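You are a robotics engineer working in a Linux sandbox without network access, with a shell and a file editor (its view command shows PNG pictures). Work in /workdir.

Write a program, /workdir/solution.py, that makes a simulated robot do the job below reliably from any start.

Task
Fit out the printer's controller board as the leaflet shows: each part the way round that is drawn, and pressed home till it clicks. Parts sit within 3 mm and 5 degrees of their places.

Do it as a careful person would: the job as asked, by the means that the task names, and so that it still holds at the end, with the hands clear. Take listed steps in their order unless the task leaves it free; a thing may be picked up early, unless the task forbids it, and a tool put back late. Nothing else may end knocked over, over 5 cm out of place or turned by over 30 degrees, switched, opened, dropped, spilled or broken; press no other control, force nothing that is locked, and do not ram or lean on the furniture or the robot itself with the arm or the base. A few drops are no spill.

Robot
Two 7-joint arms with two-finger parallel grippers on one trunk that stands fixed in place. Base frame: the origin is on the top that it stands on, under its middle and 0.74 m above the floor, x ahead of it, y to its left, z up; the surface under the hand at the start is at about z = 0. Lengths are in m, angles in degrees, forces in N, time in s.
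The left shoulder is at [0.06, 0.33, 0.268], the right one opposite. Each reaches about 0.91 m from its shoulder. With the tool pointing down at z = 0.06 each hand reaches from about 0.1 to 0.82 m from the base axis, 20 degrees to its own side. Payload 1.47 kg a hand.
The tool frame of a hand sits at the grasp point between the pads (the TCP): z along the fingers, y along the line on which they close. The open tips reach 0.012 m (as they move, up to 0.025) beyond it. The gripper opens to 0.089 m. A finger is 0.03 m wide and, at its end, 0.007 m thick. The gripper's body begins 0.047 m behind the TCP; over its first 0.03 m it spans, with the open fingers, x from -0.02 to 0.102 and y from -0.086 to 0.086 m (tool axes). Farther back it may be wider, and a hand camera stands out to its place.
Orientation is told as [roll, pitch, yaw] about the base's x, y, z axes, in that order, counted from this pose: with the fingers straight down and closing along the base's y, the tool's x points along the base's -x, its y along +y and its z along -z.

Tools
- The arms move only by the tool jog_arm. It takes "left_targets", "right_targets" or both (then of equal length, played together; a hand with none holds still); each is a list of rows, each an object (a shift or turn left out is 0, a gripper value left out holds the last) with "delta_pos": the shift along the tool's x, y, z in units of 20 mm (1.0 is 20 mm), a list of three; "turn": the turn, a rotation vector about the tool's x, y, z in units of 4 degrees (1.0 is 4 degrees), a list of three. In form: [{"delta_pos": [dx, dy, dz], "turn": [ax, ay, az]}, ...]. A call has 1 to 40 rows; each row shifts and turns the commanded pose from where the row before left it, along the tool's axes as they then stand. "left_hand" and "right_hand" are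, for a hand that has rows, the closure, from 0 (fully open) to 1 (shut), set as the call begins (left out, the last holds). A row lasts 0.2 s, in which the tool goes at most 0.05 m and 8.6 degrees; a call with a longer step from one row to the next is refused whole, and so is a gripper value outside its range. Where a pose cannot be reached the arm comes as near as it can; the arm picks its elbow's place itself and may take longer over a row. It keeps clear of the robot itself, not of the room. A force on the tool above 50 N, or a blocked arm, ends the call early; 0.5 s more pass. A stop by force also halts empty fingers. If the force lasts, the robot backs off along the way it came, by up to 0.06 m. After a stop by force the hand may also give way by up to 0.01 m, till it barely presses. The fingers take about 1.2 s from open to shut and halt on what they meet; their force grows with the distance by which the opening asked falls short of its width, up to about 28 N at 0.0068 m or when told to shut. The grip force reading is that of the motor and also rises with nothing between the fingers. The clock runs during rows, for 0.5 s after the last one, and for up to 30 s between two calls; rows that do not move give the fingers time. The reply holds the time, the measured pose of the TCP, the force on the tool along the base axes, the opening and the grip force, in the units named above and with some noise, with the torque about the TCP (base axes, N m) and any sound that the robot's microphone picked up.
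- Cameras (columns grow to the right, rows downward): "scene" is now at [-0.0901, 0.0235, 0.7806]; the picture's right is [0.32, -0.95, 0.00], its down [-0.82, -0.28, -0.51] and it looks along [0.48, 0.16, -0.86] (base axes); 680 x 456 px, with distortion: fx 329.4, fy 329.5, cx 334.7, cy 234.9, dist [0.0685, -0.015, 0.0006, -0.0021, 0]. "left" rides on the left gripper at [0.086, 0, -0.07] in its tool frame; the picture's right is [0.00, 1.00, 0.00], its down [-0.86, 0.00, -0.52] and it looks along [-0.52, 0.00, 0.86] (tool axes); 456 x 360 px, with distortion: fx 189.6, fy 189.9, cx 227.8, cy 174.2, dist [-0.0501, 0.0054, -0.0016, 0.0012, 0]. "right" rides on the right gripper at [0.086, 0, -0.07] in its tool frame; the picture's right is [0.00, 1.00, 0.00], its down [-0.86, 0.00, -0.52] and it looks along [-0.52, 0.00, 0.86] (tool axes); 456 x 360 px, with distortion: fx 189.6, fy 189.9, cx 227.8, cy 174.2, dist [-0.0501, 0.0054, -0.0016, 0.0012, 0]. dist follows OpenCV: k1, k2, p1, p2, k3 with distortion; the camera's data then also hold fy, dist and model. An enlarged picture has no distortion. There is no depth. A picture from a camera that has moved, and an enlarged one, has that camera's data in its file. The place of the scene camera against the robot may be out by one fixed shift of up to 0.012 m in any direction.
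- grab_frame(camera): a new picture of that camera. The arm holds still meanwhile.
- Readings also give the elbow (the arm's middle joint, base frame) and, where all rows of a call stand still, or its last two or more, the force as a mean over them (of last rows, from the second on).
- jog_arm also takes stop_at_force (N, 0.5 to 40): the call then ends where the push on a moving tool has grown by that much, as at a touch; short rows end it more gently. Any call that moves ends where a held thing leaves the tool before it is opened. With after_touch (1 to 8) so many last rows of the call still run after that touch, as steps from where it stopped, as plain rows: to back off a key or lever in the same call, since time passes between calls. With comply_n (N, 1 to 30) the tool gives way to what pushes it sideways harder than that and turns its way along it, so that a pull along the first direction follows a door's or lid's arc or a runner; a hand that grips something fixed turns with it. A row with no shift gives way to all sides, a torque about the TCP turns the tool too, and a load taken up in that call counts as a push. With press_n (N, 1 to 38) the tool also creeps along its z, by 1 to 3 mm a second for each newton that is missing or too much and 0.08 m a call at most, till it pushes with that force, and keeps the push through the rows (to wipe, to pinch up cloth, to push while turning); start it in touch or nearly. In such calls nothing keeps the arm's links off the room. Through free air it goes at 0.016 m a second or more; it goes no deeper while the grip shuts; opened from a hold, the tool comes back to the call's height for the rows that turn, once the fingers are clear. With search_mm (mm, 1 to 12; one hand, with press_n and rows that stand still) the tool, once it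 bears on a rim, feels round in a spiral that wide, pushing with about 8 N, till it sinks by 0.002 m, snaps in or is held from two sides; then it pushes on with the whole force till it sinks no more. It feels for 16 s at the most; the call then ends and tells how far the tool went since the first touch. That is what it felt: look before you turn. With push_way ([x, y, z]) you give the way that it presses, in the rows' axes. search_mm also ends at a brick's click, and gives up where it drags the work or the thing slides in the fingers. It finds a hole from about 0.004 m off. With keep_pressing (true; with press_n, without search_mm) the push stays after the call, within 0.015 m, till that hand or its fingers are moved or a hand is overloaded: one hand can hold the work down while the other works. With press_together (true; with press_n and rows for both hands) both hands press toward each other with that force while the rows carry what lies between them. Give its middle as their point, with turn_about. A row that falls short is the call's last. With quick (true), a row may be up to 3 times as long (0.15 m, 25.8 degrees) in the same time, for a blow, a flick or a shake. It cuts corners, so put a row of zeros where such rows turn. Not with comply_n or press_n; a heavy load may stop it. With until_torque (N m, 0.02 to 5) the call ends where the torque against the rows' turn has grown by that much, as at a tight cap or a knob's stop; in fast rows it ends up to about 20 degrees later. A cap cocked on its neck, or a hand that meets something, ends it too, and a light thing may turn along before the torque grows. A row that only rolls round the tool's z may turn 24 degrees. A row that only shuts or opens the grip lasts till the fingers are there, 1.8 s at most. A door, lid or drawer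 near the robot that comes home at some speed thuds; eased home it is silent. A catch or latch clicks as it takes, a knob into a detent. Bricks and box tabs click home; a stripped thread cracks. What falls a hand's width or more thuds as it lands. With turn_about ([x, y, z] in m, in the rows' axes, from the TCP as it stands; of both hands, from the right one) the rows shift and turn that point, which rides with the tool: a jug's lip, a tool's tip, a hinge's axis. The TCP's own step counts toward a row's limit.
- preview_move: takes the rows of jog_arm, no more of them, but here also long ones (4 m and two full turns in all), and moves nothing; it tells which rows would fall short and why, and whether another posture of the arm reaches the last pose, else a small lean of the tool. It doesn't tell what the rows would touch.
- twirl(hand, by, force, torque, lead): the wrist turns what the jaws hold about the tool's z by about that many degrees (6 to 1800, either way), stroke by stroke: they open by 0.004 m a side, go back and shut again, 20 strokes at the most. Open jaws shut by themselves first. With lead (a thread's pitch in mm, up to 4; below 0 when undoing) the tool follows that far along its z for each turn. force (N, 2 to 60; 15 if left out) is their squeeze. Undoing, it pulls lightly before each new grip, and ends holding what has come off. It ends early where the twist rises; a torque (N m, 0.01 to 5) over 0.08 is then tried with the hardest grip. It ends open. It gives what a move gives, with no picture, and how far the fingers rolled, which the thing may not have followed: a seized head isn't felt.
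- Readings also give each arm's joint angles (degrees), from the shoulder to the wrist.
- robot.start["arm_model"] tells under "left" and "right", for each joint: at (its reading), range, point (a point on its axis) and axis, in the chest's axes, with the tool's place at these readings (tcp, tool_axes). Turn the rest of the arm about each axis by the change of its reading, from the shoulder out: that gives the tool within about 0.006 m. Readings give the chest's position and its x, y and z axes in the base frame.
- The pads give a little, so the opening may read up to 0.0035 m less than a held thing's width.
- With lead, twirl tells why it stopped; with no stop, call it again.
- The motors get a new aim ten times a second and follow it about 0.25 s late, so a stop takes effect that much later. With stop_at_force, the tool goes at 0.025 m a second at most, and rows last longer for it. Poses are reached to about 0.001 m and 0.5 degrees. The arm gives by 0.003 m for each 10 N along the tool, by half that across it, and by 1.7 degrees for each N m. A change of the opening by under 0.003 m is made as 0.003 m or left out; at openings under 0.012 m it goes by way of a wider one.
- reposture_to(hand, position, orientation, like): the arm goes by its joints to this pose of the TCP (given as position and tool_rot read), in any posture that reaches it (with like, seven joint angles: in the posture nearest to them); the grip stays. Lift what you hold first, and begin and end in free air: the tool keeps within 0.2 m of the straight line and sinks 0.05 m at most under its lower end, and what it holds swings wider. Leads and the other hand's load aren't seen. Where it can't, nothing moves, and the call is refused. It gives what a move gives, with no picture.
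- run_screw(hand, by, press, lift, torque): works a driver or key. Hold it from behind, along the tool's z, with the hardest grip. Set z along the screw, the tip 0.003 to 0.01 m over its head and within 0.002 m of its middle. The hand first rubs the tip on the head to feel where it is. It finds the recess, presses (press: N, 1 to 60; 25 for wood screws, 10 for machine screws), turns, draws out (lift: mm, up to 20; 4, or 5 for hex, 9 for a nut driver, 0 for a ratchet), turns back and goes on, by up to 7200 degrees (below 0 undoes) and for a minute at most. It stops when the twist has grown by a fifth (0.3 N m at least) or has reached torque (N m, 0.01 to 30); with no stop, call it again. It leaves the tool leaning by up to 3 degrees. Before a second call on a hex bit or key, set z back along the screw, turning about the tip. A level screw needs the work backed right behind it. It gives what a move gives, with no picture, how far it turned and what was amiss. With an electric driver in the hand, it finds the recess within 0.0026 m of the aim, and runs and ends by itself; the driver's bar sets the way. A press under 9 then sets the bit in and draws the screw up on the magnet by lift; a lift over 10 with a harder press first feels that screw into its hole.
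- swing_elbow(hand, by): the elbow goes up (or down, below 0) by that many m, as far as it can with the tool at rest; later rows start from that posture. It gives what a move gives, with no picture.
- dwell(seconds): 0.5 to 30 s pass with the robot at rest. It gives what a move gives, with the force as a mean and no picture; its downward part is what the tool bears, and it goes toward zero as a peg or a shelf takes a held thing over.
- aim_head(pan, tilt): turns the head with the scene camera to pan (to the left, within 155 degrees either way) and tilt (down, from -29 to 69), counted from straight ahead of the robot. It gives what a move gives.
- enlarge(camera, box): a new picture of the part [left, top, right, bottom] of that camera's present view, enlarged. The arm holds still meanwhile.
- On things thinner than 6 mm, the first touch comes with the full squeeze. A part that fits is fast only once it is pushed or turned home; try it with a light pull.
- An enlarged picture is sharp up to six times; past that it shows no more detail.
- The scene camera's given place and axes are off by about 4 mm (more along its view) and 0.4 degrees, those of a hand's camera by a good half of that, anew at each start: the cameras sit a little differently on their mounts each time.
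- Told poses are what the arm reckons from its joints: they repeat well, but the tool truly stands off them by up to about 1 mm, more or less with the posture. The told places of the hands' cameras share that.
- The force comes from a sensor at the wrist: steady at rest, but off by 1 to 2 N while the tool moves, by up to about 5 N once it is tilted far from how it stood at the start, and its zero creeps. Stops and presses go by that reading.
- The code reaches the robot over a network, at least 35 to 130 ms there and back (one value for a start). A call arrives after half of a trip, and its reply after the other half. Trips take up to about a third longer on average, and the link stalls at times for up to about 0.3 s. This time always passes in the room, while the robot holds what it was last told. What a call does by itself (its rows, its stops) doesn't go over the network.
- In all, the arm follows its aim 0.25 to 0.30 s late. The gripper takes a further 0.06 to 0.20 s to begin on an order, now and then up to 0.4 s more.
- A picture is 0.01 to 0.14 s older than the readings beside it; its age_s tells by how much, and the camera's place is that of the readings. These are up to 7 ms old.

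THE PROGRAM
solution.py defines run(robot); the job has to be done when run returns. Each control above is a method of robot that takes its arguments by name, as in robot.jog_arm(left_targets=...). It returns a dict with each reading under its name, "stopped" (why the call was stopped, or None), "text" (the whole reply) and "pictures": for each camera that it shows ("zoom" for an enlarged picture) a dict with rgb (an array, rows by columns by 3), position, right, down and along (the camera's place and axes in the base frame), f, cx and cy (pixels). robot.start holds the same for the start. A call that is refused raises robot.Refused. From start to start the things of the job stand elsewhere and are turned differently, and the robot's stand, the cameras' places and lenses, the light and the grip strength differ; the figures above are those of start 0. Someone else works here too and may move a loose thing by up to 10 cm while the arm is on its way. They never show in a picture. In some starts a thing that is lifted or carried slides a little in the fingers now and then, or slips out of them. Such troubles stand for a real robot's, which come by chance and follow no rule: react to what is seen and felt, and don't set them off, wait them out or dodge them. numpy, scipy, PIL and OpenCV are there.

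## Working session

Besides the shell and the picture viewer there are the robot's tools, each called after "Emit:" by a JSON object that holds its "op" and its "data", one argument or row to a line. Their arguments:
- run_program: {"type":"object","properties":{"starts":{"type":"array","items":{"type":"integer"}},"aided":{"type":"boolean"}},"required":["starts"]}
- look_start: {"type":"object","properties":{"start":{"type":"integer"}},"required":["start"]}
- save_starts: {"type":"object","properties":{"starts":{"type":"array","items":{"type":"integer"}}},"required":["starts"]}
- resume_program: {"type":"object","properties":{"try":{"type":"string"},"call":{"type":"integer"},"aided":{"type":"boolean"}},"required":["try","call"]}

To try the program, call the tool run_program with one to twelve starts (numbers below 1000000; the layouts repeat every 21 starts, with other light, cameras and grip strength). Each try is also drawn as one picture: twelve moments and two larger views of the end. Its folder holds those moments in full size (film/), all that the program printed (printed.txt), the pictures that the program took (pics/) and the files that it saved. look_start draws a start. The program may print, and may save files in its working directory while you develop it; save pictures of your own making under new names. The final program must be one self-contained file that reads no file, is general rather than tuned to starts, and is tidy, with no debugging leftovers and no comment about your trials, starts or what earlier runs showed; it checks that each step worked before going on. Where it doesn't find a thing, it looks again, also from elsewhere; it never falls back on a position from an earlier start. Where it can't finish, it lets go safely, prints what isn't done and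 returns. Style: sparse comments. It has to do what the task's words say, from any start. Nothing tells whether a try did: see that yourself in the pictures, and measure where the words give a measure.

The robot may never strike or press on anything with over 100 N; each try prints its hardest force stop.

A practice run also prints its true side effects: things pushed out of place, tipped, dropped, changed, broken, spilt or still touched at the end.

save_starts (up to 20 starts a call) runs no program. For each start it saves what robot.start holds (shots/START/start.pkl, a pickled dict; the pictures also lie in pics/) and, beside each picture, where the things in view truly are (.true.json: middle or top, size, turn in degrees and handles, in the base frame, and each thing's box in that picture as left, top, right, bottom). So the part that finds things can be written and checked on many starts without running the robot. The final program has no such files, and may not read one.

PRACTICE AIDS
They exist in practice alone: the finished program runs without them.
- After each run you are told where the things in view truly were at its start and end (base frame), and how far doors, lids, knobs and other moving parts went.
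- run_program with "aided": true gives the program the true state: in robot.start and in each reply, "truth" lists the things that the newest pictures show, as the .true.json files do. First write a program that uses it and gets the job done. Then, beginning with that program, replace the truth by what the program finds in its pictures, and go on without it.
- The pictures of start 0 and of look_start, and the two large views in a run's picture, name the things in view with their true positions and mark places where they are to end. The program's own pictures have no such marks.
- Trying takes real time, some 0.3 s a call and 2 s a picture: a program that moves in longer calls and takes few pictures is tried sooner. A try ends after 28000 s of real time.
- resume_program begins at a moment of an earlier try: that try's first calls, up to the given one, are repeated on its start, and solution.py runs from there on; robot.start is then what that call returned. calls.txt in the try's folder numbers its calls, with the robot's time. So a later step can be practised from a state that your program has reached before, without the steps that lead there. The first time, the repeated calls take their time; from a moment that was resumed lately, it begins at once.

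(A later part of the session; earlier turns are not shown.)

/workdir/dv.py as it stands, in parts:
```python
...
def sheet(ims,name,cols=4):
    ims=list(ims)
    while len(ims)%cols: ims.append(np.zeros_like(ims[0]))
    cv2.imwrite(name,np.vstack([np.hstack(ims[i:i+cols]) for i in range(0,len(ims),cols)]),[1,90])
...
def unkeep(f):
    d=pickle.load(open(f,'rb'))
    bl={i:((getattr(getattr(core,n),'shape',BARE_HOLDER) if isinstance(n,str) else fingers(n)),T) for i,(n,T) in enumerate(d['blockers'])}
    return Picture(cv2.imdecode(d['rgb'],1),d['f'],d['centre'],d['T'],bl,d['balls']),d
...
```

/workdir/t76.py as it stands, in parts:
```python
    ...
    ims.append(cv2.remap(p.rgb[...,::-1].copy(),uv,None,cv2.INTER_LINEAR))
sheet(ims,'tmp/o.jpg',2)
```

```bash
cd /workdir && cp tmp/worlds_bak/world*.pkl tmp/; for s in 21 26 38; do grep -A22 CRASH runs/034_start$s/log.txt | grep -A1 "solution.py" | tail -6; done; cat lg.py; for s in 21 26 31 35 36 37 38 39 40 32; do echo "== $s"; grep -h "raking\|raked\| on \|rake " runs/034_start$s/log.txt | cut -c1-150; done
```

```text
    raked = raking(rig, thing)
  File "solution.py", line 1836, in raking
    options = [(cost + more, T, shift, width, on_top) for cost, shift in strokes(rig, thing)[:8]
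--
  File "solution.py", line 1793, in strokes
    handy = np.mean([space.hand_room(ends @ inv(grip.held), grip.width + 0.01, False) > 0.003 for grip in grips], (0, 1))
    raked = raking(rig, thing)
  File "solution.py", line 1836, in raking
    options = [(cost + more, T, shift, width, on_top) for cost, shift in strokes(rig, thing)[:8]
--
  File "solution.py", line 1793, in strokes
    handy = np.mean([space.hand_room(ends @ inv(grip.held), grip.width + 0.01, False) > 0.003 for grip in grips], (0, 1))
    raked = raking(rig, thing)
  File "solution.py", line 1836, in raking
    options = [(cost + more, T, shift, width, on_top) for cost, shift in strokes(rig, thing)[:8]
--
  File "solution.py", line 1793, in strokes
    handy = np.mean([space.hand_room(ends @ inv(grip.held), grip.width + 0.01, False) > 0.003 for grip in grips], (0, 1))
import sys,re
run=sys.argv[1]; a=int(sys.argv[2]) if len(sys.argv)>2 else 0; b=int(sys.argv[3]) if len(sys.argv)>3 else 10**9; v=int(sys.argv[4]) if len(sys.argv)>4 else 0
import glob
out=[];last=None
for l in open(glob.glob(f'runs/{run}*/log.txt')[0] if '/' not in run else run):
    m=re.match(r'\s*(\. )?(\d+)s c(\d+) (.*)',l)
    if not m: out.append(l.rstrip()); continue
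    sub,t,c,txt=m.groups(); c=int(c)
    if not a<=c<=b: continue
    w=txt.split()[0]
    if w in('rep','find','sweep','mount') and v<3: continue
    if v<2 and w=='!' and ('changed by as much' in txt): continue
    if v<2 and w=='!' and 'heard' in txt: txt='HEARD '+txt.split("'heard': ")[1]
    if v<1 and sub and w in('fit','held','again','aim','meet','push','!','touch'): continue
    txt=txt.replace('np.float64','').replace('-0.0 ','0 ').replace(' 0.0 ',' 0 ')
    out.append(f'c{c} {txt[:150]}')
print('\n'.join(out))
== 21
146s c67 raking -0.20 width 0 top True tilt 16.00 [7.7 -2.2 0.0]
146s c67 rake card [54.9 434.5 1.1] left
166s c71 raking -0.90 width 0 top True tilt 16.00 [5.7 5.6 0.0]
166s c71 rake card [54.9 434.5 1.1] left
166s c71 raking -1.52 width 0 top True tilt 16.00 [-5.6 5.7 0.0]
166s c71 rake card [54.9 434.5 1.1] left
200s c73 raking -0.40 width 88.70 top True tilt 21.14 [-5.6 5.7 0.0]
200s c73 rake card [54.9 434.5 1.1] left
200s c73 raking -2.00 width 0 top True tilt 16.00 [0.1 8.0 0.0]
200s c73 rake card [54.9 434.5 1.1] left
233s c75 raking -0.86 width 0 top True tilt 40.00 [4.1 6.9 0.0]
233s c75 rake card [54.9 434.5 1.1] left
    raked = raking(rig, thing)
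  File "solution.py", line 1836, in raking
== 26
128s c61 raking 0.69 width 0 top True tilt 0.00 [-16.0 -1.0 0.0]
128s c61 rake card [301.1 275.3 42.5] left
    . 166s c70 ! jog_arm stopped in row 21 (left hand): the force on the tool changed by as much as was asked; the commanded pose now l {}
166s c70 on True [-0.2 -0.0 -0.3 -0.1 0.2 0.0] [0.3 -0.1 0.7]
169s c71 raked [0.3 0.5 -0.3 -0.1 0.2 0.0] [1.4 0.4 3.2]
    . 182s c80 ! jog_arm stopped in row 6 (left hand): the force on the tool changed by as much as was asked; the commanded pose now li {}
    . 199s c88 ! jog_arm stopped in row 30 (left hand): the force on the tool changed by as much as was asked; the commanded pose now l {}
    . 218s c99 ! jog_arm stopped in row 5 (right hand): the force on the tool changed by as much as was asked; the commanded pose now l {}
    . 297s c135 ! jog_arm stopped in row 28 (right hand): the force on the tool changed by as much as was asked; the commanded pose now  {}
    . 309s c144 ! jog_arm stopped in row 6 (right hand): the force on the tool changed by as much as was asked; the commanded pose now l {}
    . 343s c167 ! jog_arm stopped in row 18 (left hand): the force on the tool changed by as much as was asked; the commanded pose now l {}
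    . 347s c171 ! jog_arm stopped in row 8 (left hand): the force on the tool changed by as much as was asked; the commanded pose now li {}
    . 369s c185 ! jog_arm stopped in row 7 (left hand): the force on the tool changed by as much as was asked; the commanded pose now li {}
    . 440s c218 ! jog_arm stopped in row 6 (left hand): the force on the tool changed by as much as was asked; the commanded pose now li {}
    . 479s c243 ! jog_arm stopped in row 16 (right hand): the force on the tool changed by as much as was asked; the commanded pose now  {}
    . 483s c246 ! jog_arm stopped in row 10 (right hand): the force on the tool changed by as much as was asked; the commanded pose now  {}
    . 499s c257 ! jog_arm stopped in row 14 (right hand): the force on the tool changed by as much as was asked; the commanded pose now  {}
    raked = raking(rig, thing)
  File "solution.py", line 1836, in raking
== 31
    . 145s c66 ! jog_arm stopped in row 29 (left hand): the force on the tool changed by as much as was asked; the commanded pose now l {}
    . 166s c77 ! jog_arm stopped in row 5 (right hand): the force on the tool changed by as much as was asked; the commanded pose now l {}
    . 246s c110 ! jog_arm stopped in row 5 (right hand): the force on the tool changed by as much as was asked; the commanded pose now l {}
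306s c134 raking -1.35 width 0 top True tilt 0.00 [-26.5 9.2 0.0]
306s c134 rake card [483.6 67.6 1.1] left
    . 346s c144 ! jog_arm stopped in row 20 (left hand): the force on the tool changed by as much as was asked; the commanded pose now l {}
346s c144 on True [-0.0 0.8 0.3 -0.0 -0.3 -0.1] [0.1 0.4 0.2]
349s c145 raked [-1.6 0.8 0.6 -0.0 -0.1 -0.1] [1.3 -0.2 3.6]
    . 369s c157 ! jog_arm stopped in row 7 (right hand): the force on the tool changed by as much as was asked; the commanded pose now l {}
430s c183 raking -0.86 width 0 top True tilt 0.00 [13.3 -9.0 0.0]
430s c183 rake card [416.5 329.1 42.5] left
    . 466s c190 ! jog_arm stopped in row 21 (left hand): the force on the tool changed by as much as was asked; the commanded pose now l {}
466s c190 on True [-0.2 0.4 -0.4 0.0 0.1 -0.1] [0.5 0.2 0.2]
468s c191 raked [0.2 0.1 -0.2 0.1 0.2 -0.1] [-0.7 1.5 5.6]
    . 478s c199 ! jog_arm stopped in row 7 (left hand): the force on the tool changed by as much as was asked; the commanded pose now li {}
    . 497s c208 ! jog_arm stopped in row 28 (left hand): the force on the tool changed by as much as was asked; the commanded pose now l {}
    . 516s c219 ! jog_arm stopped in row 6 (right hand): the force on the tool changed by as much as was asked; the commanded pose now l {}
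    . 550s c243 ! jog_arm stopped in row 15 (left hand): the force on the tool changed by as much as was asked; the commanded pose now l {}
    . 555s c246 ! jog_arm stopped in row 15 (left hand): the force on the tool changed by as much as was asked; the commanded pose now l {}
    . 574s c260 ! jog_arm stopped in row 6 (right hand): the force on the tool changed by as much as was asked; the commanded pose now l {}
    . 667s c303 ! jog_arm stopped in row 28 (left hand): the force on the tool changed by as much as was asked; the commanded pose now l {}
    . 685s c314 ! jog_arm stopped in row 6 (right hand): the force on the tool changed by as much as was asked; the commanded pose now l {}
    . 720s c342 ! jog_arm stopped in row 14 (left hand): the force on the tool changed by as much as was asked; the commanded pose now l {}
    . 723s c345 ! jog_arm stopped in row 8 (left hand): the force on the tool changed by as much as was asked; the commanded pose now li {}
    . 837s c393 ! jog_arm stopped in row 6 (left hand): the force on the tool changed by as much as was asked; the commanded pose now li {}
    . 878s c420 ! jog_arm stopped in row 18 (right hand): the force on the tool changed by as much as was asked; the commanded pose now  {}
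    . 882s c423 ! jog_arm stopped in row 12 (right hand): the force on the tool changed by as much as was asked; the commanded pose now  {}
    . 904s c436 ! jog_arm stopped in row 12 (right hand): the force on the tool changed by as much as was asked; the commanded pose now  {}
    . 924s c448 ! jog_arm stopped in row 6 (right hand): the force on the tool changed by as much as was asked; the commanded pose now l {}
    . 996s c482 ! jog_arm stopped in row 5 (left hand): the force on the tool changed by as much as was asked; the commanded pose now li {}
    . 1016s c491 ! jog_arm stopped in row 26 (left hand): the force on the tool changed by as much as was asked; the commanded pose now l {}
    . 1035s c502 ! jog_arm stopped in row 7 (right hand): the force on the tool changed by as much as was asked; the commanded pose now l {}
    . 1067s c525 ! jog_arm stopped in row 14 (left hand): the force on the tool changed by as much as was asked; the commanded pose now l {}
    . 1070s c528 ! jog_arm stopped in row 9 (left hand): the force on the tool changed by as much as was asked; the commanded pose now li {}
== 35
    . 161s c74 ! jog_arm stopped in row 8 (right hand): the force on the tool changed by as much as was asked; the commanded pose now l {}
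    . 241s c111 ! jog_arm stopped in row 28 (right hand): the force on the tool changed by as much as was asked; the commanded pose now  {}
    . 262s c123 ! jog_arm stopped in row 6 (left hand): the force on the tool changed by as much as was asked; the commanded pose now li {}
    . 294s c147 ! jog_arm stopped in row 16 (right hand): the force on the tool changed by as much as was asked; the commanded pose now  {}
    . 299s c150 ! jog_arm stopped in row 17 (right hand): the force on the tool changed by as much as was asked; the commanded pose now  {}
    . 321s c165 ! jog_arm stopped in row 8 (left hand): the force on the tool changed by as much as was asked; the commanded pose now li {}
    . 397s c207 ! jog_arm stopped in row 6 (right hand): the force on the tool changed by as much as was asked; the commanded pose now l {}
    . 415s c216 ! jog_arm stopped in row 28 (right hand): the force on the tool changed by as much as was asked; the commanded pose now  {}
    . 432s c227 ! jog_arm stopped in row 6 (left hand): the force on the tool changed by as much as was asked; the commanded pose now li {}
    . 468s c251 ! jog_arm stopped in row 15 (right hand): the force on the tool changed by as much as was asked; the commanded pose now  {}
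    . 472s c254 ! jog_arm stopped in row 9 (right hand): the force on the tool changed by as much as was asked; the commanded pose now l {}
    . 491s c268 ! jog_arm stopped in row 6 (right hand): the force on the tool changed by as much as was asked; the commanded pose now l {}
550s c294 raking 1.61 width 88.70 top True tilt 33.93 [-9.9 17.4 0.0]
550s c294 rake fuse [271.1 281.0 2.2] left
954s c468 raking 1.47 width 88.70 top True tilt 33.93 [-27.0 7.5 0.0]
954s c468 rake fuse [270.2 281.6 2.2] left
    . 994s c475 ! jog_arm stopped in row 21 (left hand): the force on the tool changed by as much as was asked; the commanded pose now l {}
994s c475 on True [0.1 0.7 -0.3 -0.3 -0.1 0.2] [0.2 -0.7 1.2]
998s c476 raked [-2.5 3.1 5.3 0.0 -0.2 0.3] [2.5 -1.3 5.9]
    . 1017s c488 ! jog_arm stopped in row 6 (left hand): the force on the tool changed by as much as was asked; the commanded pose now li {}
    . 1037s c500 ! jog_arm stopped in row 10 (left hand): the force on the tool changed by as much as was asked; the commanded pose now l {}
    . 1052s c509 ! jog_arm stopped in row 7 (left hand): the force on the tool changed by as much as was asked; the commanded pose now li {}
    . 1115s c542 ! jog_arm stopped in row 5 (right hand): the force on the tool changed by as much as was asked; the commanded pose now l {}
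    . 1131s c551 ! jog_arm stopped in row 11 (right hand): the force on the tool changed by as much as was asked; the commanded pose now  {}
    . 1149s c562 ! jog_arm stopped in row 6 (left hand): the force on the tool changed by as much as was asked; the commanded pose now li {}
    . 1187s c587 ! jog_arm stopped in row 16 (right hand): the force on the tool changed by as much as was asked; the commanded pose now  {}
    . 1190s c590 ! jog_arm stopped in row 10 (right hand): the force on the tool changed by as much as was asked; the commanded pose now  {}
== 36
    . 160s c71 ! jog_arm stopped in row 26 (left hand): the force on the tool changed by as much as was asked; the commanded pose now l {}
    . 178s c82 ! jog_arm stopped in row 5 (right hand): the force on the tool changed by as much as was asked; the commanded pose now l {}
234s c106 raking 17.97 width 88.70 top False tilt 16.00 [34.8 9.4 0.0]
234s c106 rake card [451.2 307.9 41.1] left
    . 269s c113 ! jog_arm stopped in row 19 (left hand): the force on the tool changed by as much as was asked; the commanded pose now l {}
269s c113 on True [0.4 0.2 -1.0 0.0 0.1 -0.0] [-0.4 0.8 1.5]
    . 273s c114 ! jog_arm stopped in row 16 (left hand): the force on the tool changed by as much as was asked; the commanded pose now l {}
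273s c114 raked [-9.3 0.4 -1.7 0.0 0.2 -0.1] [-0.4 0.2 2.4]
398s c168 raking 2.27 width 45.00 top True tilt 7.00 [24.0 -0.0 0.0]
398s c168 rake card [466.4 322.7 42.5] left
    . 442s c176 ! jog_arm stopped in row 22 (left hand): the force on the tool changed by as much as was asked; the commanded pose now l {}
442s c176 on True [-0.4 -0.8 -0.5 0.2 0.1 -0.3] [0.0 0.0 0.2]
446s c177 raked [-0.5 0.0 -0.2 0.0 0.1 -0.3] [-0.7 -0.3 2.8]
498s c198 raking 9.69 width 45.00 top False tilt 21.14 [17.3 10.1 0.0]
498s c198 rake card [482.8 326.4 41.2] left
542s c206 on False [1.6 0.9 -1.2 0.1 0.3 -0.1] [-0.1 0.3 2.7]
    . 543s c207 ! jog_arm stopped in row 4 (left hand): the force on the tool changed by as much as was asked; the commanded pose now li {}
543s c207 raked [-15.9 0.8 -7.3 0.0 0.2 0.0] [-0.1 0.1 0.4]
696s c273 raking -0.03 width 88.70 top True tilt 7.00 [5.7 -5.6 0.0]
696s c273 rake card [485.8 327.8 42.5] left
    . 733s c280 ! jog_arm stopped in row 20 (left hand): the force on the tool changed by as much as was asked; the commanded pose now l {}
733s c280 on True [0.1 -0.1 -0.6 0.1 0.2 -0.1] [0.2 -0.2 0.8]
735s c281 raked [-0.9 -1.0 0.4 0.3 0.2 -0.4] [-1.7 1.7 4.0]
741s c286 raking -0.09 width 88.70 top True tilt 16.00 [4.0 -6.9 0.0]
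741s c286 rake card [484.7 328.0 42.5] left
    . 777s c294 ! jog_arm stopped in row 23 (left hand): the force on the tool changed by as much as was asked; the commanded pose now l {}
777s c294 on True [-0.7 1.0 -0.6 -0.1 0.1 -0.1] [-0.1 0.0 0.9]
779s c295 raked [-0.2 2.0 0.2 -0.5 0.0 -0.2] [-2.2 2.8 5.3]
785s c300 raking -0.70 width 88.70 top True tilt 7.00 [4.0 -6.9 0.0]
785s c300 rake card [485.1 327.3 42.5] left
    . 822s c308 ! jog_arm stopped in row 23 (left hand): the force on the tool changed by as much as was asked; the commanded pose now l {}
822s c308 on True [-0.1 -0.2 -0.3 -0.0 0.3 0.2] [0.3 -0.5 0.7]
824s c309 raked [-0.7 1.6 0.1 -0.4 0.2 0.0] [-1.5 2.2 4.6]
829s c314 raking -0.13 width 88.70 top True tilt 7.00 [6.9 -4.0 0.0]
829s c314 rake card [485.0 326.8 42.5] left
    . 866s c322 ! jog_arm stopped in row 20 (left hand): the force on the tool changed by as much as was asked; the commanded pose now l {}
866s c322 on True [0.3 0.5 -0.3 0.3 0.1 0.3] [0.3 -0.1 0.1]
868s c323 raked [0.3 -0.4 0.3 0.4 0.2 0.1] [-0.4 0.7 4.0]
    . 1236s c490 ! jog_arm stopped in row 1 (left hand): the force on the tool passed its limit at 50 N (the readings are from after the  {}
1236s c490 TROUBLE the fingers did not close on the card
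1540s c620 raking -0.45 width 45.00 top True tilt 7.00 [8.5 -8.5 0.0]
1540s c620 rake card [481.7 324.9 42.5] left
    . 1577s c628 ! jog_arm stopped in row 23 (left hand): the force on the tool changed by as much as was asked; the commanded pose now l {}
1577s c628 on True [-0.3 0.4 -0.6 0.0 -0.0 -0.0] [-0.1 -0.2 0.7]
1579s c629 raked [-0.7 1.6 -0.0 -0.3 -0.0 -0.1] [-2.2 2.1 5.1]
1828s c735 TROUBLE the fingers did not close on the card
2235s c898 raking 11.58 width 0 top False tilt 0.00 [6.0 -10.4 0.0]
2235s c898 rake card [482.0 325.6 41.3] left
2279s c908 on False [0.1 -0.4 -0.4 -0.1 0.2 0.1] [0.3 -0.1 0.9]
    . 2280s c909 ! jog_arm stopped in row 5 (left hand): the force on the tool changed by as much as was asked; the commanded pose now li {}
2280s c909 raked [7.9 0.2 -0.8 -0.1 0.2 0.1] [-0.2 0.7 0.1]
2522s c1008 TROUBLE the fingers did not close on the card
    . 2541s c1018 ! jog_arm stopped in row 8 (right hand): the force on the tool changed by as much as was asked; the commanded pose now l {}
    . 2617s c1051 ! jog_arm stopped in row 7 (left hand): the force on the tool changed by as much as was asked; the commanded pose now li {}
    . 2637s c1060 ! jog_arm stopped in row 27 (left hand): the force on the tool changed by as much as was asked; the commanded pose now l {}
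    . 2655s c1071 ! jog_arm stopped in row 8 (right hand): the force on the tool changed by as much as was asked; the commanded pose now l {}
    . 2690s c1096 ! jog_arm stopped in row 16 (left hand): the force on the tool changed by as much as was asked; the commanded pose now l {}
    . 2694s c1099 ! jog_arm stopped in row 9 (left hand): the force on the tool changed by as much as was asked; the commanded pose now li {}
    . 2710s c1110 ! jog_arm stopped in row 11 (left hand): the force on the tool changed by as much as was asked; the commanded pose now l {}
    . 2729s c1123 ! jog_arm stopped in row 6 (right hand): the force on the tool changed by as much as was asked; the commanded pose now l {}
    . 2800s c1154 ! jog_arm stopped in row 8 (right hand): the force on the tool changed by as much as was asked; the commanded pose now l {}
    . 2836s c1179 ! jog_arm stopped in row 14 (left hand): the force on the tool changed by as much as was asked; the commanded pose now l {}
    . 2840s c1182 ! jog_arm stopped in row 11 (left hand): the force on the tool changed by as much as was asked; the commanded pose now l {}
    . 2853s c1192 ! jog_arm stopped in row 10 (left hand): the force on the tool changed by as much as was asked; the commanded pose now l {}
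== 37
138s c63 raking 3.85 width 45.00 top False tilt 7.00 [-15.7 -12.4 0.0]
138s c63 rake card [373.8 309.6 46.6] left
316s c133 TROUBLE the fingers did not close on the card
    . 415s c174 ! jog_arm stopped in row 32 (left hand): the force on the tool changed by as much as was asked; the commanded pose now l {}
    . 433s c185 ! jog_arm stopped in row 6 (right hand): the force on the tool changed by as much as was asked; the commanded pose now l {}
1479s c625 raking -3.14 width 88.70 top True tilt 21.14 [-7.9 -1.2 0.0]
1479s c625 rake card [727.9 743.7 1.1] left
    . 1561s c638 ! jog_arm stopped in row 6 (left hand): the force on the tool changed by as much as was asked; the commanded pose now li {}
    . 1652s c676 ! jog_arm stopped in row 6 (left hand): the force on the tool changed by as much as was asked; the commanded pose now li {}
    . 1704s c707 ! jog_arm stopped in row 17 (right hand): the force on the tool changed by as much as was asked; the commanded pose now  {}
    . 1709s c710 ! jog_arm stopped in row 11 (right hand): the force on the tool changed by as much as was asked; the commanded pose now  {}
    . 1730s c723 ! jog_arm stopped in row 12 (right hand): the force on the tool changed by as much as was asked; the commanded pose now  {}
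    . 1748s c734 ! jog_arm stopped in row 7 (right hand): the force on the tool changed by as much as was asked; the commanded pose now l {}
    . 1846s c776 ! jog_arm stopped in row 26 (left hand): the force on the tool changed by as much as was asked; the commanded pose now l {}
    . 1860s c785 ! jog_arm stopped in row 6 (left hand): the force on the tool changed by as much as was asked; the commanded pose now li {}
    . 1901s c812 ! jog_arm stopped in row 18 (right hand): the force on the tool changed by as much as was asked; the commanded pose now  {}
    . 1905s c815 ! jog_arm stopped in row 11 (right hand): the force on the tool changed by as much as was asked; the commanded pose now  {}
    . 1922s c826 ! jog_arm stopped in row 12 (right hand): the force on the tool changed by as much as was asked; the commanded pose now  {}
== 38
176s c86 TROUBLE the fingers did not close on the card
    raked = raking(rig, thing)
  File "solution.py", line 1836, in raking
== 39
    . 145s c66 ! jog_arm stopped in row 8 (right hand): the force on the tool changed by as much as was asked; the commanded pose now l {}
    . 283s c126 ! jog_arm stopped in row 6 (left hand): the force on the tool changed by as much as was asked; the commanded pose now li {}
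    . 302s c135 ! jog_arm stopped in row 29 (left hand): the force on the tool changed by as much as was asked; the commanded pose now l {}
    . 320s c146 ! jog_arm stopped in row 6 (right hand): the force on the tool changed by as much as was asked; the commanded pose now l {}
    . 351s c168 ! jog_arm stopped in row 16 (left hand): the force on the tool changed by as much as was asked; the commanded pose now l {}
    . 355s c171 ! jog_arm stopped in row 9 (left hand): the force on the tool changed by as much as was asked; the commanded pose now li {}
    . 376s c186 ! jog_arm stopped in row 6 (right hand): the force on the tool changed by as much as was asked; the commanded pose now l {}
424s c209 raking 5.76 width 0 top True tilt 20.00 [-5.4 -35.6 0.0]
424s c209 rake fuse [333.1 399.7 46.3] left
    . 476s c219 ! jog_arm stopped in row 20 (left hand): the force on the tool changed by as much as was asked; the commanded pose now l {}
476s c219 on True [0.5 -0.5 -1.9 -0.3 -0.0 0.0] [0.3 -0.9 1.0]
480s c220 raked [-3.2 -1.4 6.0 0.1 -0.1 -0.1] [-0.3 3.0 5.2]
    . 560s c259 ! jog_arm stopped in row 30 (left hand): the force on the tool changed by as much as was asked; the commanded pose now l {}
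    . 582s c272 ! jog_arm stopped in row 8 (right hand): the force on the tool changed by as much as was asked; the commanded pose now l {}
    . 618s c296 ! jog_arm stopped in row 16 (left hand): the force on the tool changed by as much as was asked; the commanded pose now l {}
    . 622s c299 ! jog_arm stopped in row 11 (left hand): the force on the tool changed by as much as was asked; the commanded pose now l {}
    . 637s c310 ! jog_arm stopped in row 9 (left hand): the force on the tool changed by as much as was asked; the commanded pose now li {}
703s c345 raking 5.13 width 45.00 top False tilt 16.00 [35.4 26.1 0.0]
703s c345 rake fuse [352.7 405.1 46.7] left
747s c352 on False [-0.1 0.8 0.9 0.1 0.1 -0.1] [0.2 -0.3 0.0]
    . 749s c353 ! jog_arm stopped in row 5 (left hand): the force on the tool changed by as much as was asked; the commanded pose now li {}
749s c353 raked [37.2 0.3 0.4 0.0 0.1 -0.2] [0.1 -1.0 1.1]
786s c369 raking 4.31 width 45.00 top False tilt 16.00 [35.4 26.2 0.0]
786s c369 rake fuse [354.8 406.1 47.3] left
832s c376 on False [-0.5 0.4 0.6 0.2 0.2 0.0] [0.1 -0.5 -0.4]
837s c377 raked [-0.3 0.3 0.8 0.2 0.2 0.1] [0.6 -0.8 -0.3]
    . 894s c401 ! jog_arm stopped in row 6 (left hand): the force on the tool changed by as much as was asked; the commanded pose now li {}
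    . 907s c410 ! jog_arm stopped in row 11 (left hand): the force on the tool changed by as much as was asked; the commanded pose now l {}
    . 961s c447 ! jog_arm stopped in row 15 (left hand): the force on the tool changed by as much as was asked; the commanded pose now l {}
    . 965s c450 ! jog_arm stopped in row 9 (left hand): the force on the tool changed by as much as was asked; the commanded pose now li {}
    . 980s c461 ! jog_arm stopped in row 11 (left hand): the force on the tool changed by as much as was asked; the commanded pose now l {}
== 40
    . 275s c127 ! jog_arm stopped in row 27 (right hand): the force on the tool changed by as much as was asked; the commanded pose now  {}
    . 286s c135 ! jog_arm stopped in row 4 (right hand): the force on the tool changed by as much as was asked; the commanded pose now l {}
    . 380s c178 ! jog_arm stopped in row 27 (left hand): the force on the tool changed by as much as was asked; the commanded pose now l {}
    . 396s c189 ! jog_arm stopped in row 5 (right hand): the force on the tool changed by as much as was asked; the commanded pose now l {}
471s c222 TROUBLE the fingers did not close on the card
    . 530s c247 ! jog_arm stopped in row 6 (left hand): the force on the tool changed by as much as was asked; the commanded pose now li {}
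    . 603s c277 ! jog_arm stopped in row 6 (right hand): the force on the tool changed by as much as was asked; the commanded pose now l {}
    . 641s c301 ! jog_arm stopped in row 16 (left hand): the force on the tool changed by as much as was asked; the commanded pose now l {}
    . 645s c304 ! jog_arm stopped in row 8 (left hand): the force on the tool changed by as much as was asked; the commanded pose now li {}
    . 649s c307 ! jog_arm stopped in row 7 (left hand): the force on the tool changed by as much as was asked; the commanded pose now li {}
    . 673s c322 ! jog_arm stopped in row 4 (right hand): the force on the tool changed by as much as was asked; the commanded pose now l {}
    . 742s c358 ! jog_arm stopped in row 8 (left hand): the force on the tool changed by as much as was asked; the commanded pose now li {}
    . 764s c368 ! jog_arm stopped in row 29 (left hand): the force on the tool changed by as much as was asked; the commanded pose now l {}
    . 782s c379 ! jog_arm stopped in row 7 (right hand): the force on the tool changed by as much as was asked; the commanded pose now l {}
    . 814s c403 ! jog_arm stopped in row 14 (left hand): the force on the tool changed by as much as was asked; the commanded pose now l {}
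    . 818s c406 ! jog_arm stopped in row 8 (left hand): the force on the tool changed by as much as was asked; the commanded pose now li {}
    . 838s c419 ! jog_arm stopped in row 11 (left hand): the force on the tool changed by as much as was asked; the commanded pose now l {}
    . 859s c433 ! jog_arm stopped in row 6 (right hand): the force on the tool changed by as much as was asked; the commanded pose now l {}
    . 924s c463 ! jog_arm stopped in row 6 (right hand): the force on the tool changed by as much as was asked; the commanded pose now l {}
    . 989s c500 ! jog_arm stopped in row 8 (left hand): the force on the tool changed by as much as was asked; the commanded pose now li {}
1777s c833 TROUBLE the fingers did not close on the fuse
== 32
130s c55 raking -1.70 width 0 top True tilt 0.00 [14.1 -24.2 0.0]
130s c55 rake card [362.3 267.7 1.1] left
    . 164s c61 ! jog_arm stopped in row 21 (left hand): the force on the tool changed by as much as was asked; the commanded pose now l {}
164s c61 on True [0.0 -0.6 0.7 -0.2 0.1 -0.1] [0.1 -0.3 -0.1]
168s c62 raked [0.7 0.3 1.1 -0.3 0.1 -0.2] [-0.6 1.5 4.8]
    . 186s c72 ! jog_arm stopped in row 8 (right hand): the force on the tool changed by as much as was asked; the commanded pose now l {}
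    . 547s c234 ! jog_arm stopped in row 31 (left hand): the force on the tool changed by as much as was asked; the commanded pose now l {}
    . 558s c242 ! jog_arm stopped in row 7 (left hand): the force on the tool changed by as much as was asked; the commanded pose now li {}
    . 571s c251 ! jog_arm stopped in row 10 (left hand): the force on the tool changed by as much as was asked; the commanded pose now l {}
    . 593s c264 ! jog_arm stopped in row 5 (right hand): the force on the tool changed by as much as was asked; the commanded pose now l {}
    . 634s c290 ! jog_arm stopped in row 16 (left hand): the force on the tool changed by as much as was asked; the commanded pose now l {}
    . 639s c293 ! jog_arm stopped in row 16 (left hand): the force on the tool changed by as much as was asked; the commanded pose now l {}
    . 665s c310 ! jog_arm stopped in row 6 (right hand): the force on the tool changed by as much as was asked; the commanded pose now l {}
    . 704s c335 ! jog_arm stopped in row 15 (left hand): the force on the tool changed by as much as was asked; the commanded pose now l {}
    . 708s c338 ! jog_arm stopped in row 9 (left hand): the force on the tool changed by as much as was asked; the commanded pose now li {}
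    . 724s c349 ! jog_arm stopped in row 12 (left hand): the force on the tool changed by as much as was asked; the commanded pose now l {}
    . 746s c362 ! jog_arm stopped in row 8 (right hand): the force on the tool changed by as much as was asked; the commanded pose now l {}
    . 785s c387 ! jog_arm stopped in row 15 (left hand): the force on the tool changed by as much as was asked; the commanded pose now l {}
    . 789s c390 ! jog_arm stopped in row 10 (left hand): the force on the tool changed by as much as was asked; the commanded pose now l {}
    . 810s c403 ! jog_arm stopped in row 11 (left hand): the force on the tool changed by as much as was asked; the commanded pose now l {}
```

```bash
cd /workdir && python lg.py runs/034_start21/log.txt 20 90 0 | cut -c1-170 | head -40; echo; python lg.py runs/034_start38/log.txt 40 160 0 | cut -c1-170 | head -30
```

```text
c21 == card 0 real 311
c26 card [(0.94), (0.35)] [-0.2 -1.0 0.1 1.6 -0.1 -0.0]
c26 way card [234.4 -23.7 20.1] right open 14.12 2.12 tilt 1.64
c32 shut right card 2.10 for 2.12 F [24.5] [-0.1 0.4 0.2] [0.2 0.3 -0.3 -0.2 -0.2 0.1]
c37 TROUBLE the card was dropped for the test
c38 search card [303.0 323.9 0.0] 36
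c46 suspects card (0.28, [265, 306, 66]) (0.19, [247, 329, 51]) (0.17, [253, 407, 66]) (0.13, [291, 347, 51])
c53 examine card 0.06 [259.9 303.5 46.5] up [0.0 0.9 -0.5] level None buried 0.22 gap -4.52 []
c60 examine card 0.13 [261.3 303.0 52.1] up [-0.5 0.9 -0.0] level None buried 0.19 gap -4.07 []
c66 examine card 0.14 [242.4 410.2 41.4] up [0 -0.3 0.9] level None buried 0.24 gap -4.80 []
c66 TROUBLE there is no way to take up a card
c67 raking -0.20 width 0 top True tilt 16.00 [7.7 -2.2 0.0]
c67 rake card [54.9 434.5 1.1] left
c71 TROUBLE there is no clear way for the arm
c71 raking -0.90 width 0 top True tilt 16.00 [5.7 5.6 0.0]
c71 rake card [54.9 434.5 1.1] left
c71 TROUBLE there is no clear way for the arm
c71 raking -1.52 width 0 top True tilt 16.00 [-5.6 5.7 0.0]
c71 rake card [54.9 434.5 1.1] left
c73 TROUBLE there is no clear way for the arm
c73 raking -0.40 width 88.70 top True tilt 21.14 [-5.6 5.7 0.0]
c73 rake card [54.9 434.5 1.1] left
c73 TROUBLE there is no clear way for the arm
c73 raking -2.00 width 0 top True tilt 16.00 [0.1 8.0 0.0]
c73 rake card [54.9 434.5 1.1] left
c75 TROUBLE there is no clear way for the arm
c75 raking -0.86 width 0 top True tilt 40.00 [4.1 6.9 0.0]
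c75 rake card [54.9 434.5 1.1] left
c79 CRASH Traceback (most recent call last):
  File "solution.py", line 2661, in run
    try: fill(rig, kind, kind.seats[seat])
         ~~~~^^^^^^^^^^^^^^^^^^^^^^^^^^^^^
  File "solution.py", line 2542, in fill
    advance(rig, Plan(rig, kind, seat))
    ~~~~~~~^^^^^^^^^^^^^^^^^^^^^^^^^^^^
  File "solution.py", line 2632, in advance
    return _advance(rig, plan)
  File "solution.py", line 2520, in advance
    return fetch(rig, plan)
  File "solution.py", line 2220, in fetch

c40 TROUBLE the card was dropped for the test
c41 search card [226.7 118.3 0.0] 36
c49 suspects card (0.26, [256, 213, 50]) (0.23, [191, 142, 69]) (0.22, [233, 194, 52]) (0.21, [481, 114, 20])
c55 examine card 0.11 [239.1 198.6 49.7] up [0.0 1.0 0.1] level None buried 0.28 gap -4.04 []
c64 examine card 0.12 [198.5 164.0 54.7] up [-0.2 0.9 -0.4] level None buried 0.02 gap -2.41 []
c70 examine card 0.19 [219.3 179.8 51.8] up [-0.3 0.9 0.1] level None buried 0.09 gap -2.69 []
c70 way card [219.3 179.8 51.8] right open 44.00 32.00 tilt 3.55
c73 way card [218.6 176.0 50.6] right open 36.00 24.00 tilt 18.17
c76 way card [219.1 179.6 49.4] right open 36.00 24.00 tilt 23.40
c83 resync [0.4 -0.3 -1.5 -0.2 -0.1 -0.0]
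c84 resync [0.1 0 -1.5 0.2 0.4 -0.3]
c86 shut right card 0.00 for 24.00 F [22.0] [6.7 -10.4 7.8] [0.9 7.0 -3.2 -0.3 0.2 1.0]
c86 TROUBLE the fingers did not close on the card
c89 TROUBLE the card has to be looked at anew
c90 search card [226.7 118.3 0.0] 36
c99 suspects card (0.23, [334, -37, 15]) (0.2, [197, 164, 51]) (0.16, [238, 196, 67]) (0.22, [207, 173, 52])
c109 examine card 0.00 [339.1 -45.6 19.8] up [-0.7 0 -0.7] level None buried 0.00 gap 0.38 []
c121 examine card 0.13 [194.8 160.1 52.4] up [0.1 0.9 0.5] level None buried 0.20 gap -4.36 []
c127 examine card 0.08 [218.0 183.9 47.8] up [-0.1 0.9 0.5] level None buried 0.17 gap -3.36 []
c127 search card [226.7 198.3 0.0] 13
c135 suspects card (0.18, [277, 100, 81]) (0.14, [270, 40, 66]) (0.11, [72, 448, 0]) (0.1, [83, 495, 13])
c141 examine card 0.09 [265.5 90.6 116.3] up [-0.2 0 -1.0] level None buried 0.00 gap 47.00 []
c151 examine card 0.07 [256.0 73.8 40.6] up [-1.0 0 -0.1] level None buried 0.00 gap 4.57 []
c151 examine card 0.00 [72.4 448.6 1.1] up [0.0 1.0 0.0] level 0.00 buried 0.00 gap 0.00 []
c151 way card [56.4 431.6 1.1] left open 31.00 24.00 tilt 40.00
c154 CRASH Traceback (most recent call last):
  File "solution.py", line 2661, in run
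    try: fill(rig, kind, kind.seats[seat])
         ~~~~^^^^^^^^^^^^^^^^^^^^^^^^^^^^^
  File "solution.py", line 2542, in fill
```

```bash
cd /workdir && python lg.py runs/034_start36/log.txt 88 335 1 | grep -v "suspects\|fit board\|again board\|resync" | cut -c1-150 | head -70; ls runs/034_start36/ | grep "^v" | sed -n 8,40p | tr '\n' ' '
```

```text
c88 TROUBLE the card was dropped for the test
c89 search card [462.7 302.2 0.0] 36
c106 examine card 0.30 [451.2 307.9 41.1] up [0 -1.0 -0.0] level None buried 0.00 gap -0.79 [('memory card', [0.451, 0.307, 0.043], 90)]
c106 raking 17.97 width 88.70 top False tilt 16.00 [34.8 9.4 0.0]
c106 rake card [451.2 307.9 41.1] left
c110 again card [1.8] 0.87 [0.3 -0.5 0.5 0 0.3 0.0]
c113 on True [0.4 0.2 -1.0 0 0.1 -0.0] [-0.4 0.8 1.5]
c114 raked [-9.3 0.4 -1.7 0 0.2 -0.1] [-0.4 0.2 2.4]
c115 TROUBLE the card has been moved
c116 search card [477.9 314.1 0.0] 36
c131 examine card 0.00 [498.9 550.6 22.0] up [0.5 0.1 0.8] level None buried 0.00 gap 2.70 []
c139 examine card 0.04 [412.4 235.5 46.6] up [0 -1.0 -0.2] level None buried 0.53 gap -4.53 []
c145 examine card 0.04 [426.6 239.3 42.9] up [0.0 0.1 1.0] level None buried 0.16 gap -4.08 []
c145 search card [397.9 314.1 0.0] 5
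c160 examine card 0.05 [395.7 213.3 53.1] up [-0.2 1.0 -0.2] level None buried 0.04 gap -2.20 []
c168 examine card 0.66 [466.4 322.7 42.5] up [0.0 -1.0 0.0] level 0.04 buried 0.00 gap -0.91 [('memory card', [0.466, 0.322, 0.043], 90)]
c168 raking 2.27 width 45.00 top True tilt 7.00 [24.0 0 0.0]
c168 rake card [466.4 322.7 42.5] left
c173 again card [1.16, 1.25] 0.95 [0.0 -0.3 -1.4 0.1 -0.2 0.0]
c176 on True [-0.4 -0.8 -0.5 0.2 0.1 -0.3] [0.0 0 0.2]
c177 raked [-0.5 0 -0.2 0 0.1 -0.3] [-0.7 -0.3 2.8]
c178 way card [489.7 322.2 42.5] left open 31.00 24.00 tilt 20.00
c182 again card [0.97, 1.46] 1.00 [-9.0 -0.3 -1.3 -0.1 5.4 0.0]
c182 TROUBLE the card has to be looked at anew
c183 search card [477.9 314.1 0.0] 36
c198 examine card 0.24 [482.8 326.4 41.2] up [0 -1.0 0.0] level None buried 0.00 gap -0.80 [('memory card', [0.482, 0.325, 0.043], 90)]
c198 raking 9.69 width 45.00 top False tilt 21.14 [17.3 10.1 0.0]
c198 rake card [482.8 326.4 41.2] left
c203 again card [1.44] 1.00 [0.6 -0.5 0.7 0 -0.1 0.0]
c206 on False [1.6 0.9 -1.2 0.1 0.3 -0.1] [-0.1 0.3 2.7]
c207 raked [-15.9 0.8 -7.3 0 0.2 0.0] [-0.1 0.1 0.4]
c208 TROUBLE the card has been moved
c209 search card [486.2 327.1 0.0] 36
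c227 examine card 0.05 [413.3 235.4 49.0] up [0.1 1.0 -0.0] level None buried 0.29 gap -2.99 []
c235 examine card 0.05 [358.9 231.7 47.2] up [-0.1 -1.0 0.2] level None buried 0.50 gap -4.54 []
c244 examine card 0.13 [434.9 256.7 50.0] up [0.1 0.9 0.4] level None buried 0.20 gap -4.50 []
c244 search card [406.2 327.1 0.0] 9
c259 examine card 0.02 [472.7 287.6 97.7] up [0.1 -0.8 -0.6] level None buried 0.00 gap 16.61 []
c273 examine card 0.47 [485.8 327.8 42.5] up [0.0 -1.0 0.0] level 0.04 buried 0.00 gap -1.07 [('memory card', [0.485, 0.327, 0.043], 90)]
c273 raking -0.03 width 88.70 top True tilt 7.00 [5.7 -5.6 0.0]
c273 rake card [485.8 327.8 42.5] left
c277 again card [1.06, 1.05, 1.05] 0.92 [0.1 -0.1 -0.1 0 -0.3 -0.0]
c280 on True [0.1 -0.1 -0.6 0.1 0.2 -0.1] [0.2 -0.2 0.8]
c281 raked [-0.9 -1.0 0.4 0.3 0.2 -0.4] [-1.7 1.7 4.0]
c282 way card [491.0 323.3 42.5] left open 31.00 24.00 tilt 40.00
c286 again card [1.38, 2.01] 1.00 [-7.6 -0.3 -1.8 0 -0.1 0.0]
c286 raking -0.09 width 88.70 top True tilt 16.00 [4.0 -6.9 0.0]
c286 rake card [484.7 328.0 42.5] left
c291 again card [1.04, 1.24] 1.00 [0 -0.4 -0.1 0.1 0.6 -0.0]
c294 on True [-0.7 1.0 -0.6 -0.1 0.1 -0.1] [-0.1 0 0.9]
c295 raked [-0.2 2.0 0.2 -0.5 0 -0.2] [-2.2 2.8 5.3]
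c296 way card [488.4 322.8 42.5] left open 31.00 24.00 tilt 40.00
c300 again card [1.9, 1.92] 1.00 [-6.4 -0.4 0.3 -0.1 2.9 0.0]
c300 raking -0.70 width 88.70 top True tilt 7.00 [4.0 -6.9 0.0]
c300 rake card [485.1 327.3 42.5] left
c305 again card [1.38, 1.39] 0.96 [-0.3 -0.4 -0.1 0.1 0.1 0.0]
c308 on True [-0.1 -0.2 -0.3 0 0.3 0.2] [0.3 -0.5 0.7]
c309 raked [-0.7 1.6 0.1 -0.4 0.2 0.0] [-1.5 2.2 4.6]
c310 way card [488.6 322.2 42.5] left open 31.00 24.00 tilt 40.00
c314 again card [1.83, 1.85] 1.00 [-6.7 -0.3 -0.1 0 3.4 0.0]
c314 raking -0.13 width 88.70 top True tilt 7.00 [6.9 -4.0 0.0]
c314 rake card [485.0 326.8 42.5] left
c319 again card [0.93, 0.97, 0.97] 0.89 [-0.1 -0.1 2.0 0 0.9 0.0]
c322 on True [0.3 0.5 -0.3 0.3 0.1 0.3] [0.3 -0.1 0.1]
c323 raked [0.3 -0.4 0.3 0.4 0.2 0.1] [-0.4 0.7 4.0]
c324 way card [494.0 324.1 42.5] left open 31.00 24.00 tilt 20.00
c328 again card [0.95, 1.95] 1.00 [-7.8 -0.4 -4.5 0 1.9 0.0]
c328 TROUBLE the card has to be looked at anew
c329 search card [486.2 327.1 0.0] 36
v008_fit_card.jpg v009_fit_card.jpg v010_fit_card.jpg v011_fit_card.jpg v012_examine_0.30.jpg v013_examine_0.30.jpg v014_fit_board.jpg v015_examine_0.00.jpg v016_examine_0.00.jpg v017_examine_0.04.jpg v018_examine_0.04.jpg v019_examine_0.04.jpg v020_examine_0.04.jpg v021_examine_0.05.jpg v022_examine_0.05.jpg v023_examine_0.66.jpg v024_examine_0.66.jpg v025_fit_board.jpg v026_fit_board.jpg v027_examine_0.24.jpg v028_examine_0.24.jpg v029_fit_board.jpg v030_examine_0.05.jpg v031_examine_0.05.jpg v032_examine_0.05.jpg v033_examine_0.05.jpg v034_examine_0.13.jpg v035_examine_0.13.jpg v036_examine_0.02.jpg v037_examine_0.02.jpg v038_examine_0.47.jpg v039_examine_0.47.jpg v040_fit_board.jpg 
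```

```bash
cd /workdir && cat > t81.py <<'EOF'
from dv import *
import sys
ims=[]
for f in sys.argv[2:]:
    pic,d=unkeep(glob.glob(f)[0])
    im=pic.rgb[...,::-1]; k=int(sys.argv[1])/im.shape[1]
    im=cv2.resize(im,None,fx=k,fy=k,interpolation=cv2.INTER_AREA); h=int(int(sys.argv[1])*0.79); im=cv2.copyMakeBorder(im[:h],0,max(0,h-im.shape[0]),0,0,0)[:, :int(sys.argv[1])]
    cv2.putText(im,f[-30:],(3,14),0,0.45,(0,255,255),1,cv2.LINE_AA); ims.append(im)
sheet(ims,'tmp/o.jpg',min(3,len(ims)) if len(ims)!=4 else 2)
EOF
ls runs/034_start36/ | grep "^k02[5-9]\|^k01[0-9]" | tr '\n' ' '; python t81.py 600 'runs/034_start36/k0102*' 'runs/034_start36/k0106*' 'runs/034_start36/k0273*' 'runs/034_start36/k0276*' 2>&1 | tail -1
```

```text
k0102_examine_card.pkl k0106_examine_card.pkl k0109_board.pkl k0124_search.pkl k0127_examine_card.pkl k0131_examine_card.pkl k0135_examine_card.pkl k0139_examine_card.pkl k0142_examine_card.pkl k0145_examine_card.pkl k0153_search.pkl k0156_examine_card.pkl k0160_examine_card.pkl k0164_examine_card.pkl k0168_examine_card.pkl k0172_board.pkl k0181_board.pkl k0191_search.pkl k0194_examine_card.pkl k0198_examine_card.pkl k0252_search.pkl k0255_examine_card.pkl k0259_examine_card.pkl k0270_examine_card.pkl k0273_examine_card.pkl k0276_board.pkl k0285_board.pkl k0290_board.pkl k0299_board.pkl 
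```

View /workdir/tmp/o.jpg

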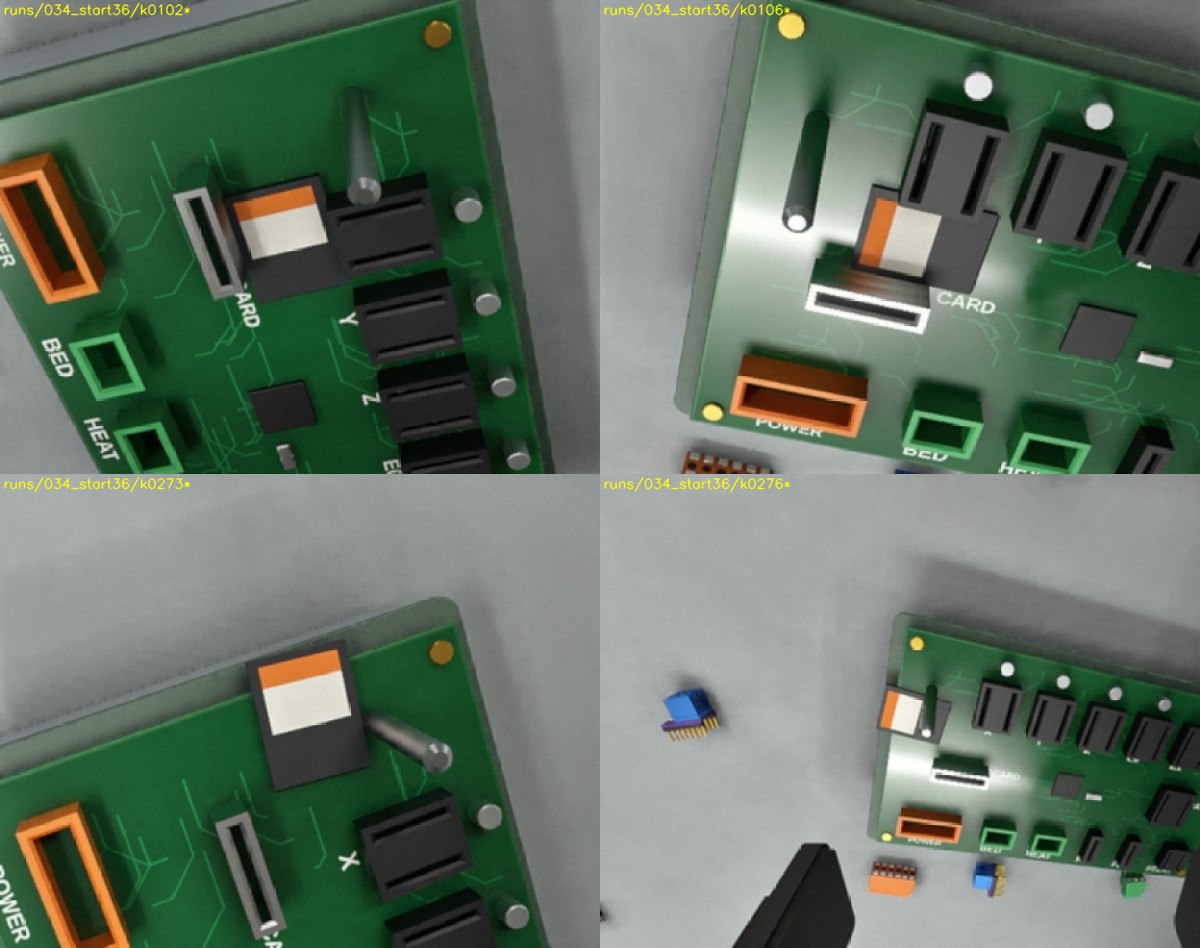

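```bash
cd /workdir && python lg.py runs/034_start37/log.txt 30 630 0 | grep -v "suspects\|resync\|search card" | cut -c1-135 | sed 's/ buried.*gap/ gap/' | awk '!/examine card 0.0/' | head -60
```

```text
c35 shut left card 2.00 for 2.12 F [24.7] [0.0 0 0.3] [0.3 -0.4 -0.3 -0.1 0.1 -0.0]
c40 TROUBLE the card was dropped for the test
c63 examine card 0.37 [373.8 309.6 46.6] up [0 1.0 0.3] level None gap -0.49 [('memory card', [0.373, 0.31, 0.048], 73)]
c63 raking 3.85 width 45.00 top False tilt 7.00 [-15.7 -12.4 0.0]
c63 rake card [373.8 309.6 46.6] left
c68 TROUBLE the card is not where it was
c97 examine card 0.11 [374.3 310.7 43.3] up [-0.1 0.9 -0.3] level None gap -0.80 [('memory card', [0.373, 0.31, 0.048], 73)
c126 examine card 0.22 [350.0 176.2 55.1] up [-0.4 -0.4 -0.8] level None gap -0.70 []
c126 way card [350.0 176.2 55.1] left open 14.14 2.14 tilt 24.15
c133 shut left card 0.00 for 2.14 F [22.3] [-0.4 0 0.5] [0.5 -0.2 -0.2 0.1 0.1 -0.2]
c133 TROUBLE the fingers did not close on the card
c134 TROUBLE the card has to be looked at anew
c152 examine card 0.38 [374.3 310.6 48.2] up [0 0.9 0.3] level None gap 0.21 [('memory card', [0.373, 0.31, 0.048], 73)]
c152 way card [374.3 310.6 48.2] left open 36.00 24.00 tilt 30.00
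c162 shut left card 24.00 for 24.00 F [27.4] [-0.1 0.1 0.4] [-0.1 0.4 0.1 0.2 0.2 0.2]
c165 lay card [291.1 -111.1 -1.8] up [0 1.0 0.2] tool -0.77
c165 refused l [82.9 39.2 -94.5 121.0 29.8 96.4 155.0] [117.5 -12.4 -74.7 122.6 36.2 50.1 103.7]
c165 refused l [82.9 39.2 -94.5 121.0 29.8 96.4 155.0] [68.4 5.1 -78.0 128.2 60.3 94.2 99.2]
c167 refused l [101.0 -1.4 -42.9 125.5 -10.5 68.8 65.8] [103.7 2.0 -23.8 147.0 59.7 -12.9 -9.1]
c169 refused l [106.7 0.5 -32.0 140.1 35.3 15.6 16.2] [108.7 2.2 -15.2 160.2 69.7 -30.2 -26.3]
c176 way card [280.0 -100.0 1.1] right open 31.00 24.00 tilt 20.00
c186 shut right card 24.00 for 24.00 F [16.9] [0.3 -0.3 0.4] [-0.2 0.4 0.3 -0.2 -0.1 0.3]
c192 TROUBLE the card was dropped for the test
c223 examine card 0.10 [373.9 267.0 57.2] up [0.4 0.4 0.8] level None gap -2.97 []
c245 examine card 0.36 [363.8 340.8 49.8] up [0.2 0.9 0.3] level None gap -1.32 [('memory card', [0.364, 0.341, 0.051], 70)
c245 way card [363.8 340.8 49.8] right open 28.00 24.00 tilt 12.10
c251 TROUBLE the card is not where it was
c277 examine card 0.11 [565.9 409.0 26.1] up [0.2 0.7 -0.7] level None gap -4.16 []
c305 examine card 0 [103.7 252.5 13.0] up [1.0 0.1 0.1] level None gap 0.09 []
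c343 examine card 0 [178.5 334.3 13.4] up [-1.0 0.1 -0.1] level None gap 0.11 []
c394 examine card 0.16 [357.1 182.5 56.8] up [-0.2 -0.4 0.9] level None gap -0.09 []
c429 way card [82.3 20.4 1.1] right open 31.00 24.00 tilt 40.00
c433 TROUBLE the card is not where it was
c516 examine card 0.16 [283.1 11.0 15.7] up [0.1 -0.4 -0.9] level None gap -4.77 []
c552 examine card 0.10 [397.1 286.1 57.3] up [0.5 -0.2 -0.8] level None gap -3.99 []
c560 examine card 0.11 [638.7 451.5 24.9] up [0.2 0.7 -0.7] level None gap -3.99 []
c589 examine card 0 [165.6 707.0 17.3] up [0.1 0 -1.0] level None gap 0.13 []
c593 examine card 0.10 [73.6 621.9 22.4] up [0.0 0.5 0.9] level None gap 7.95 []
c616 examine card 0.11 [563.9 402.3 24.2] up [-0.5 0.7 -0.6] level None gap -3.90 []
c624 TROUBLE there is no way to take up a card
c625 TROUBLE there is no way to take up a card
c625 TROUBLE there is no way to take up a card
c625 TROUBLE there is no way to take up a card
c625 TROUBLE there is no way to take up a card
c625 TROUBLE there is no way to take up a card
c625 TROUBLE there is no way to take up a card
c625 TROUBLE there is no way to take up a card
c625 raking -3.14 width 88.70 top True tilt 21.14 [-7.9 -1.2 0.0]
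c625 rake card [727.9 743.7 1.1] left
c628 TROUBLE there is no way to take up a card
c628 TROUBLE there is no way to take up a card
c628 TROUBLE there is no way to take up a card
c628 TROUBLE there is no way to take up a card
c628 TROUBLE there is no way to take up a card
c628 TROUBLE there is no way to take up a card
c628 GIVEUP there is no way to take up a card
```

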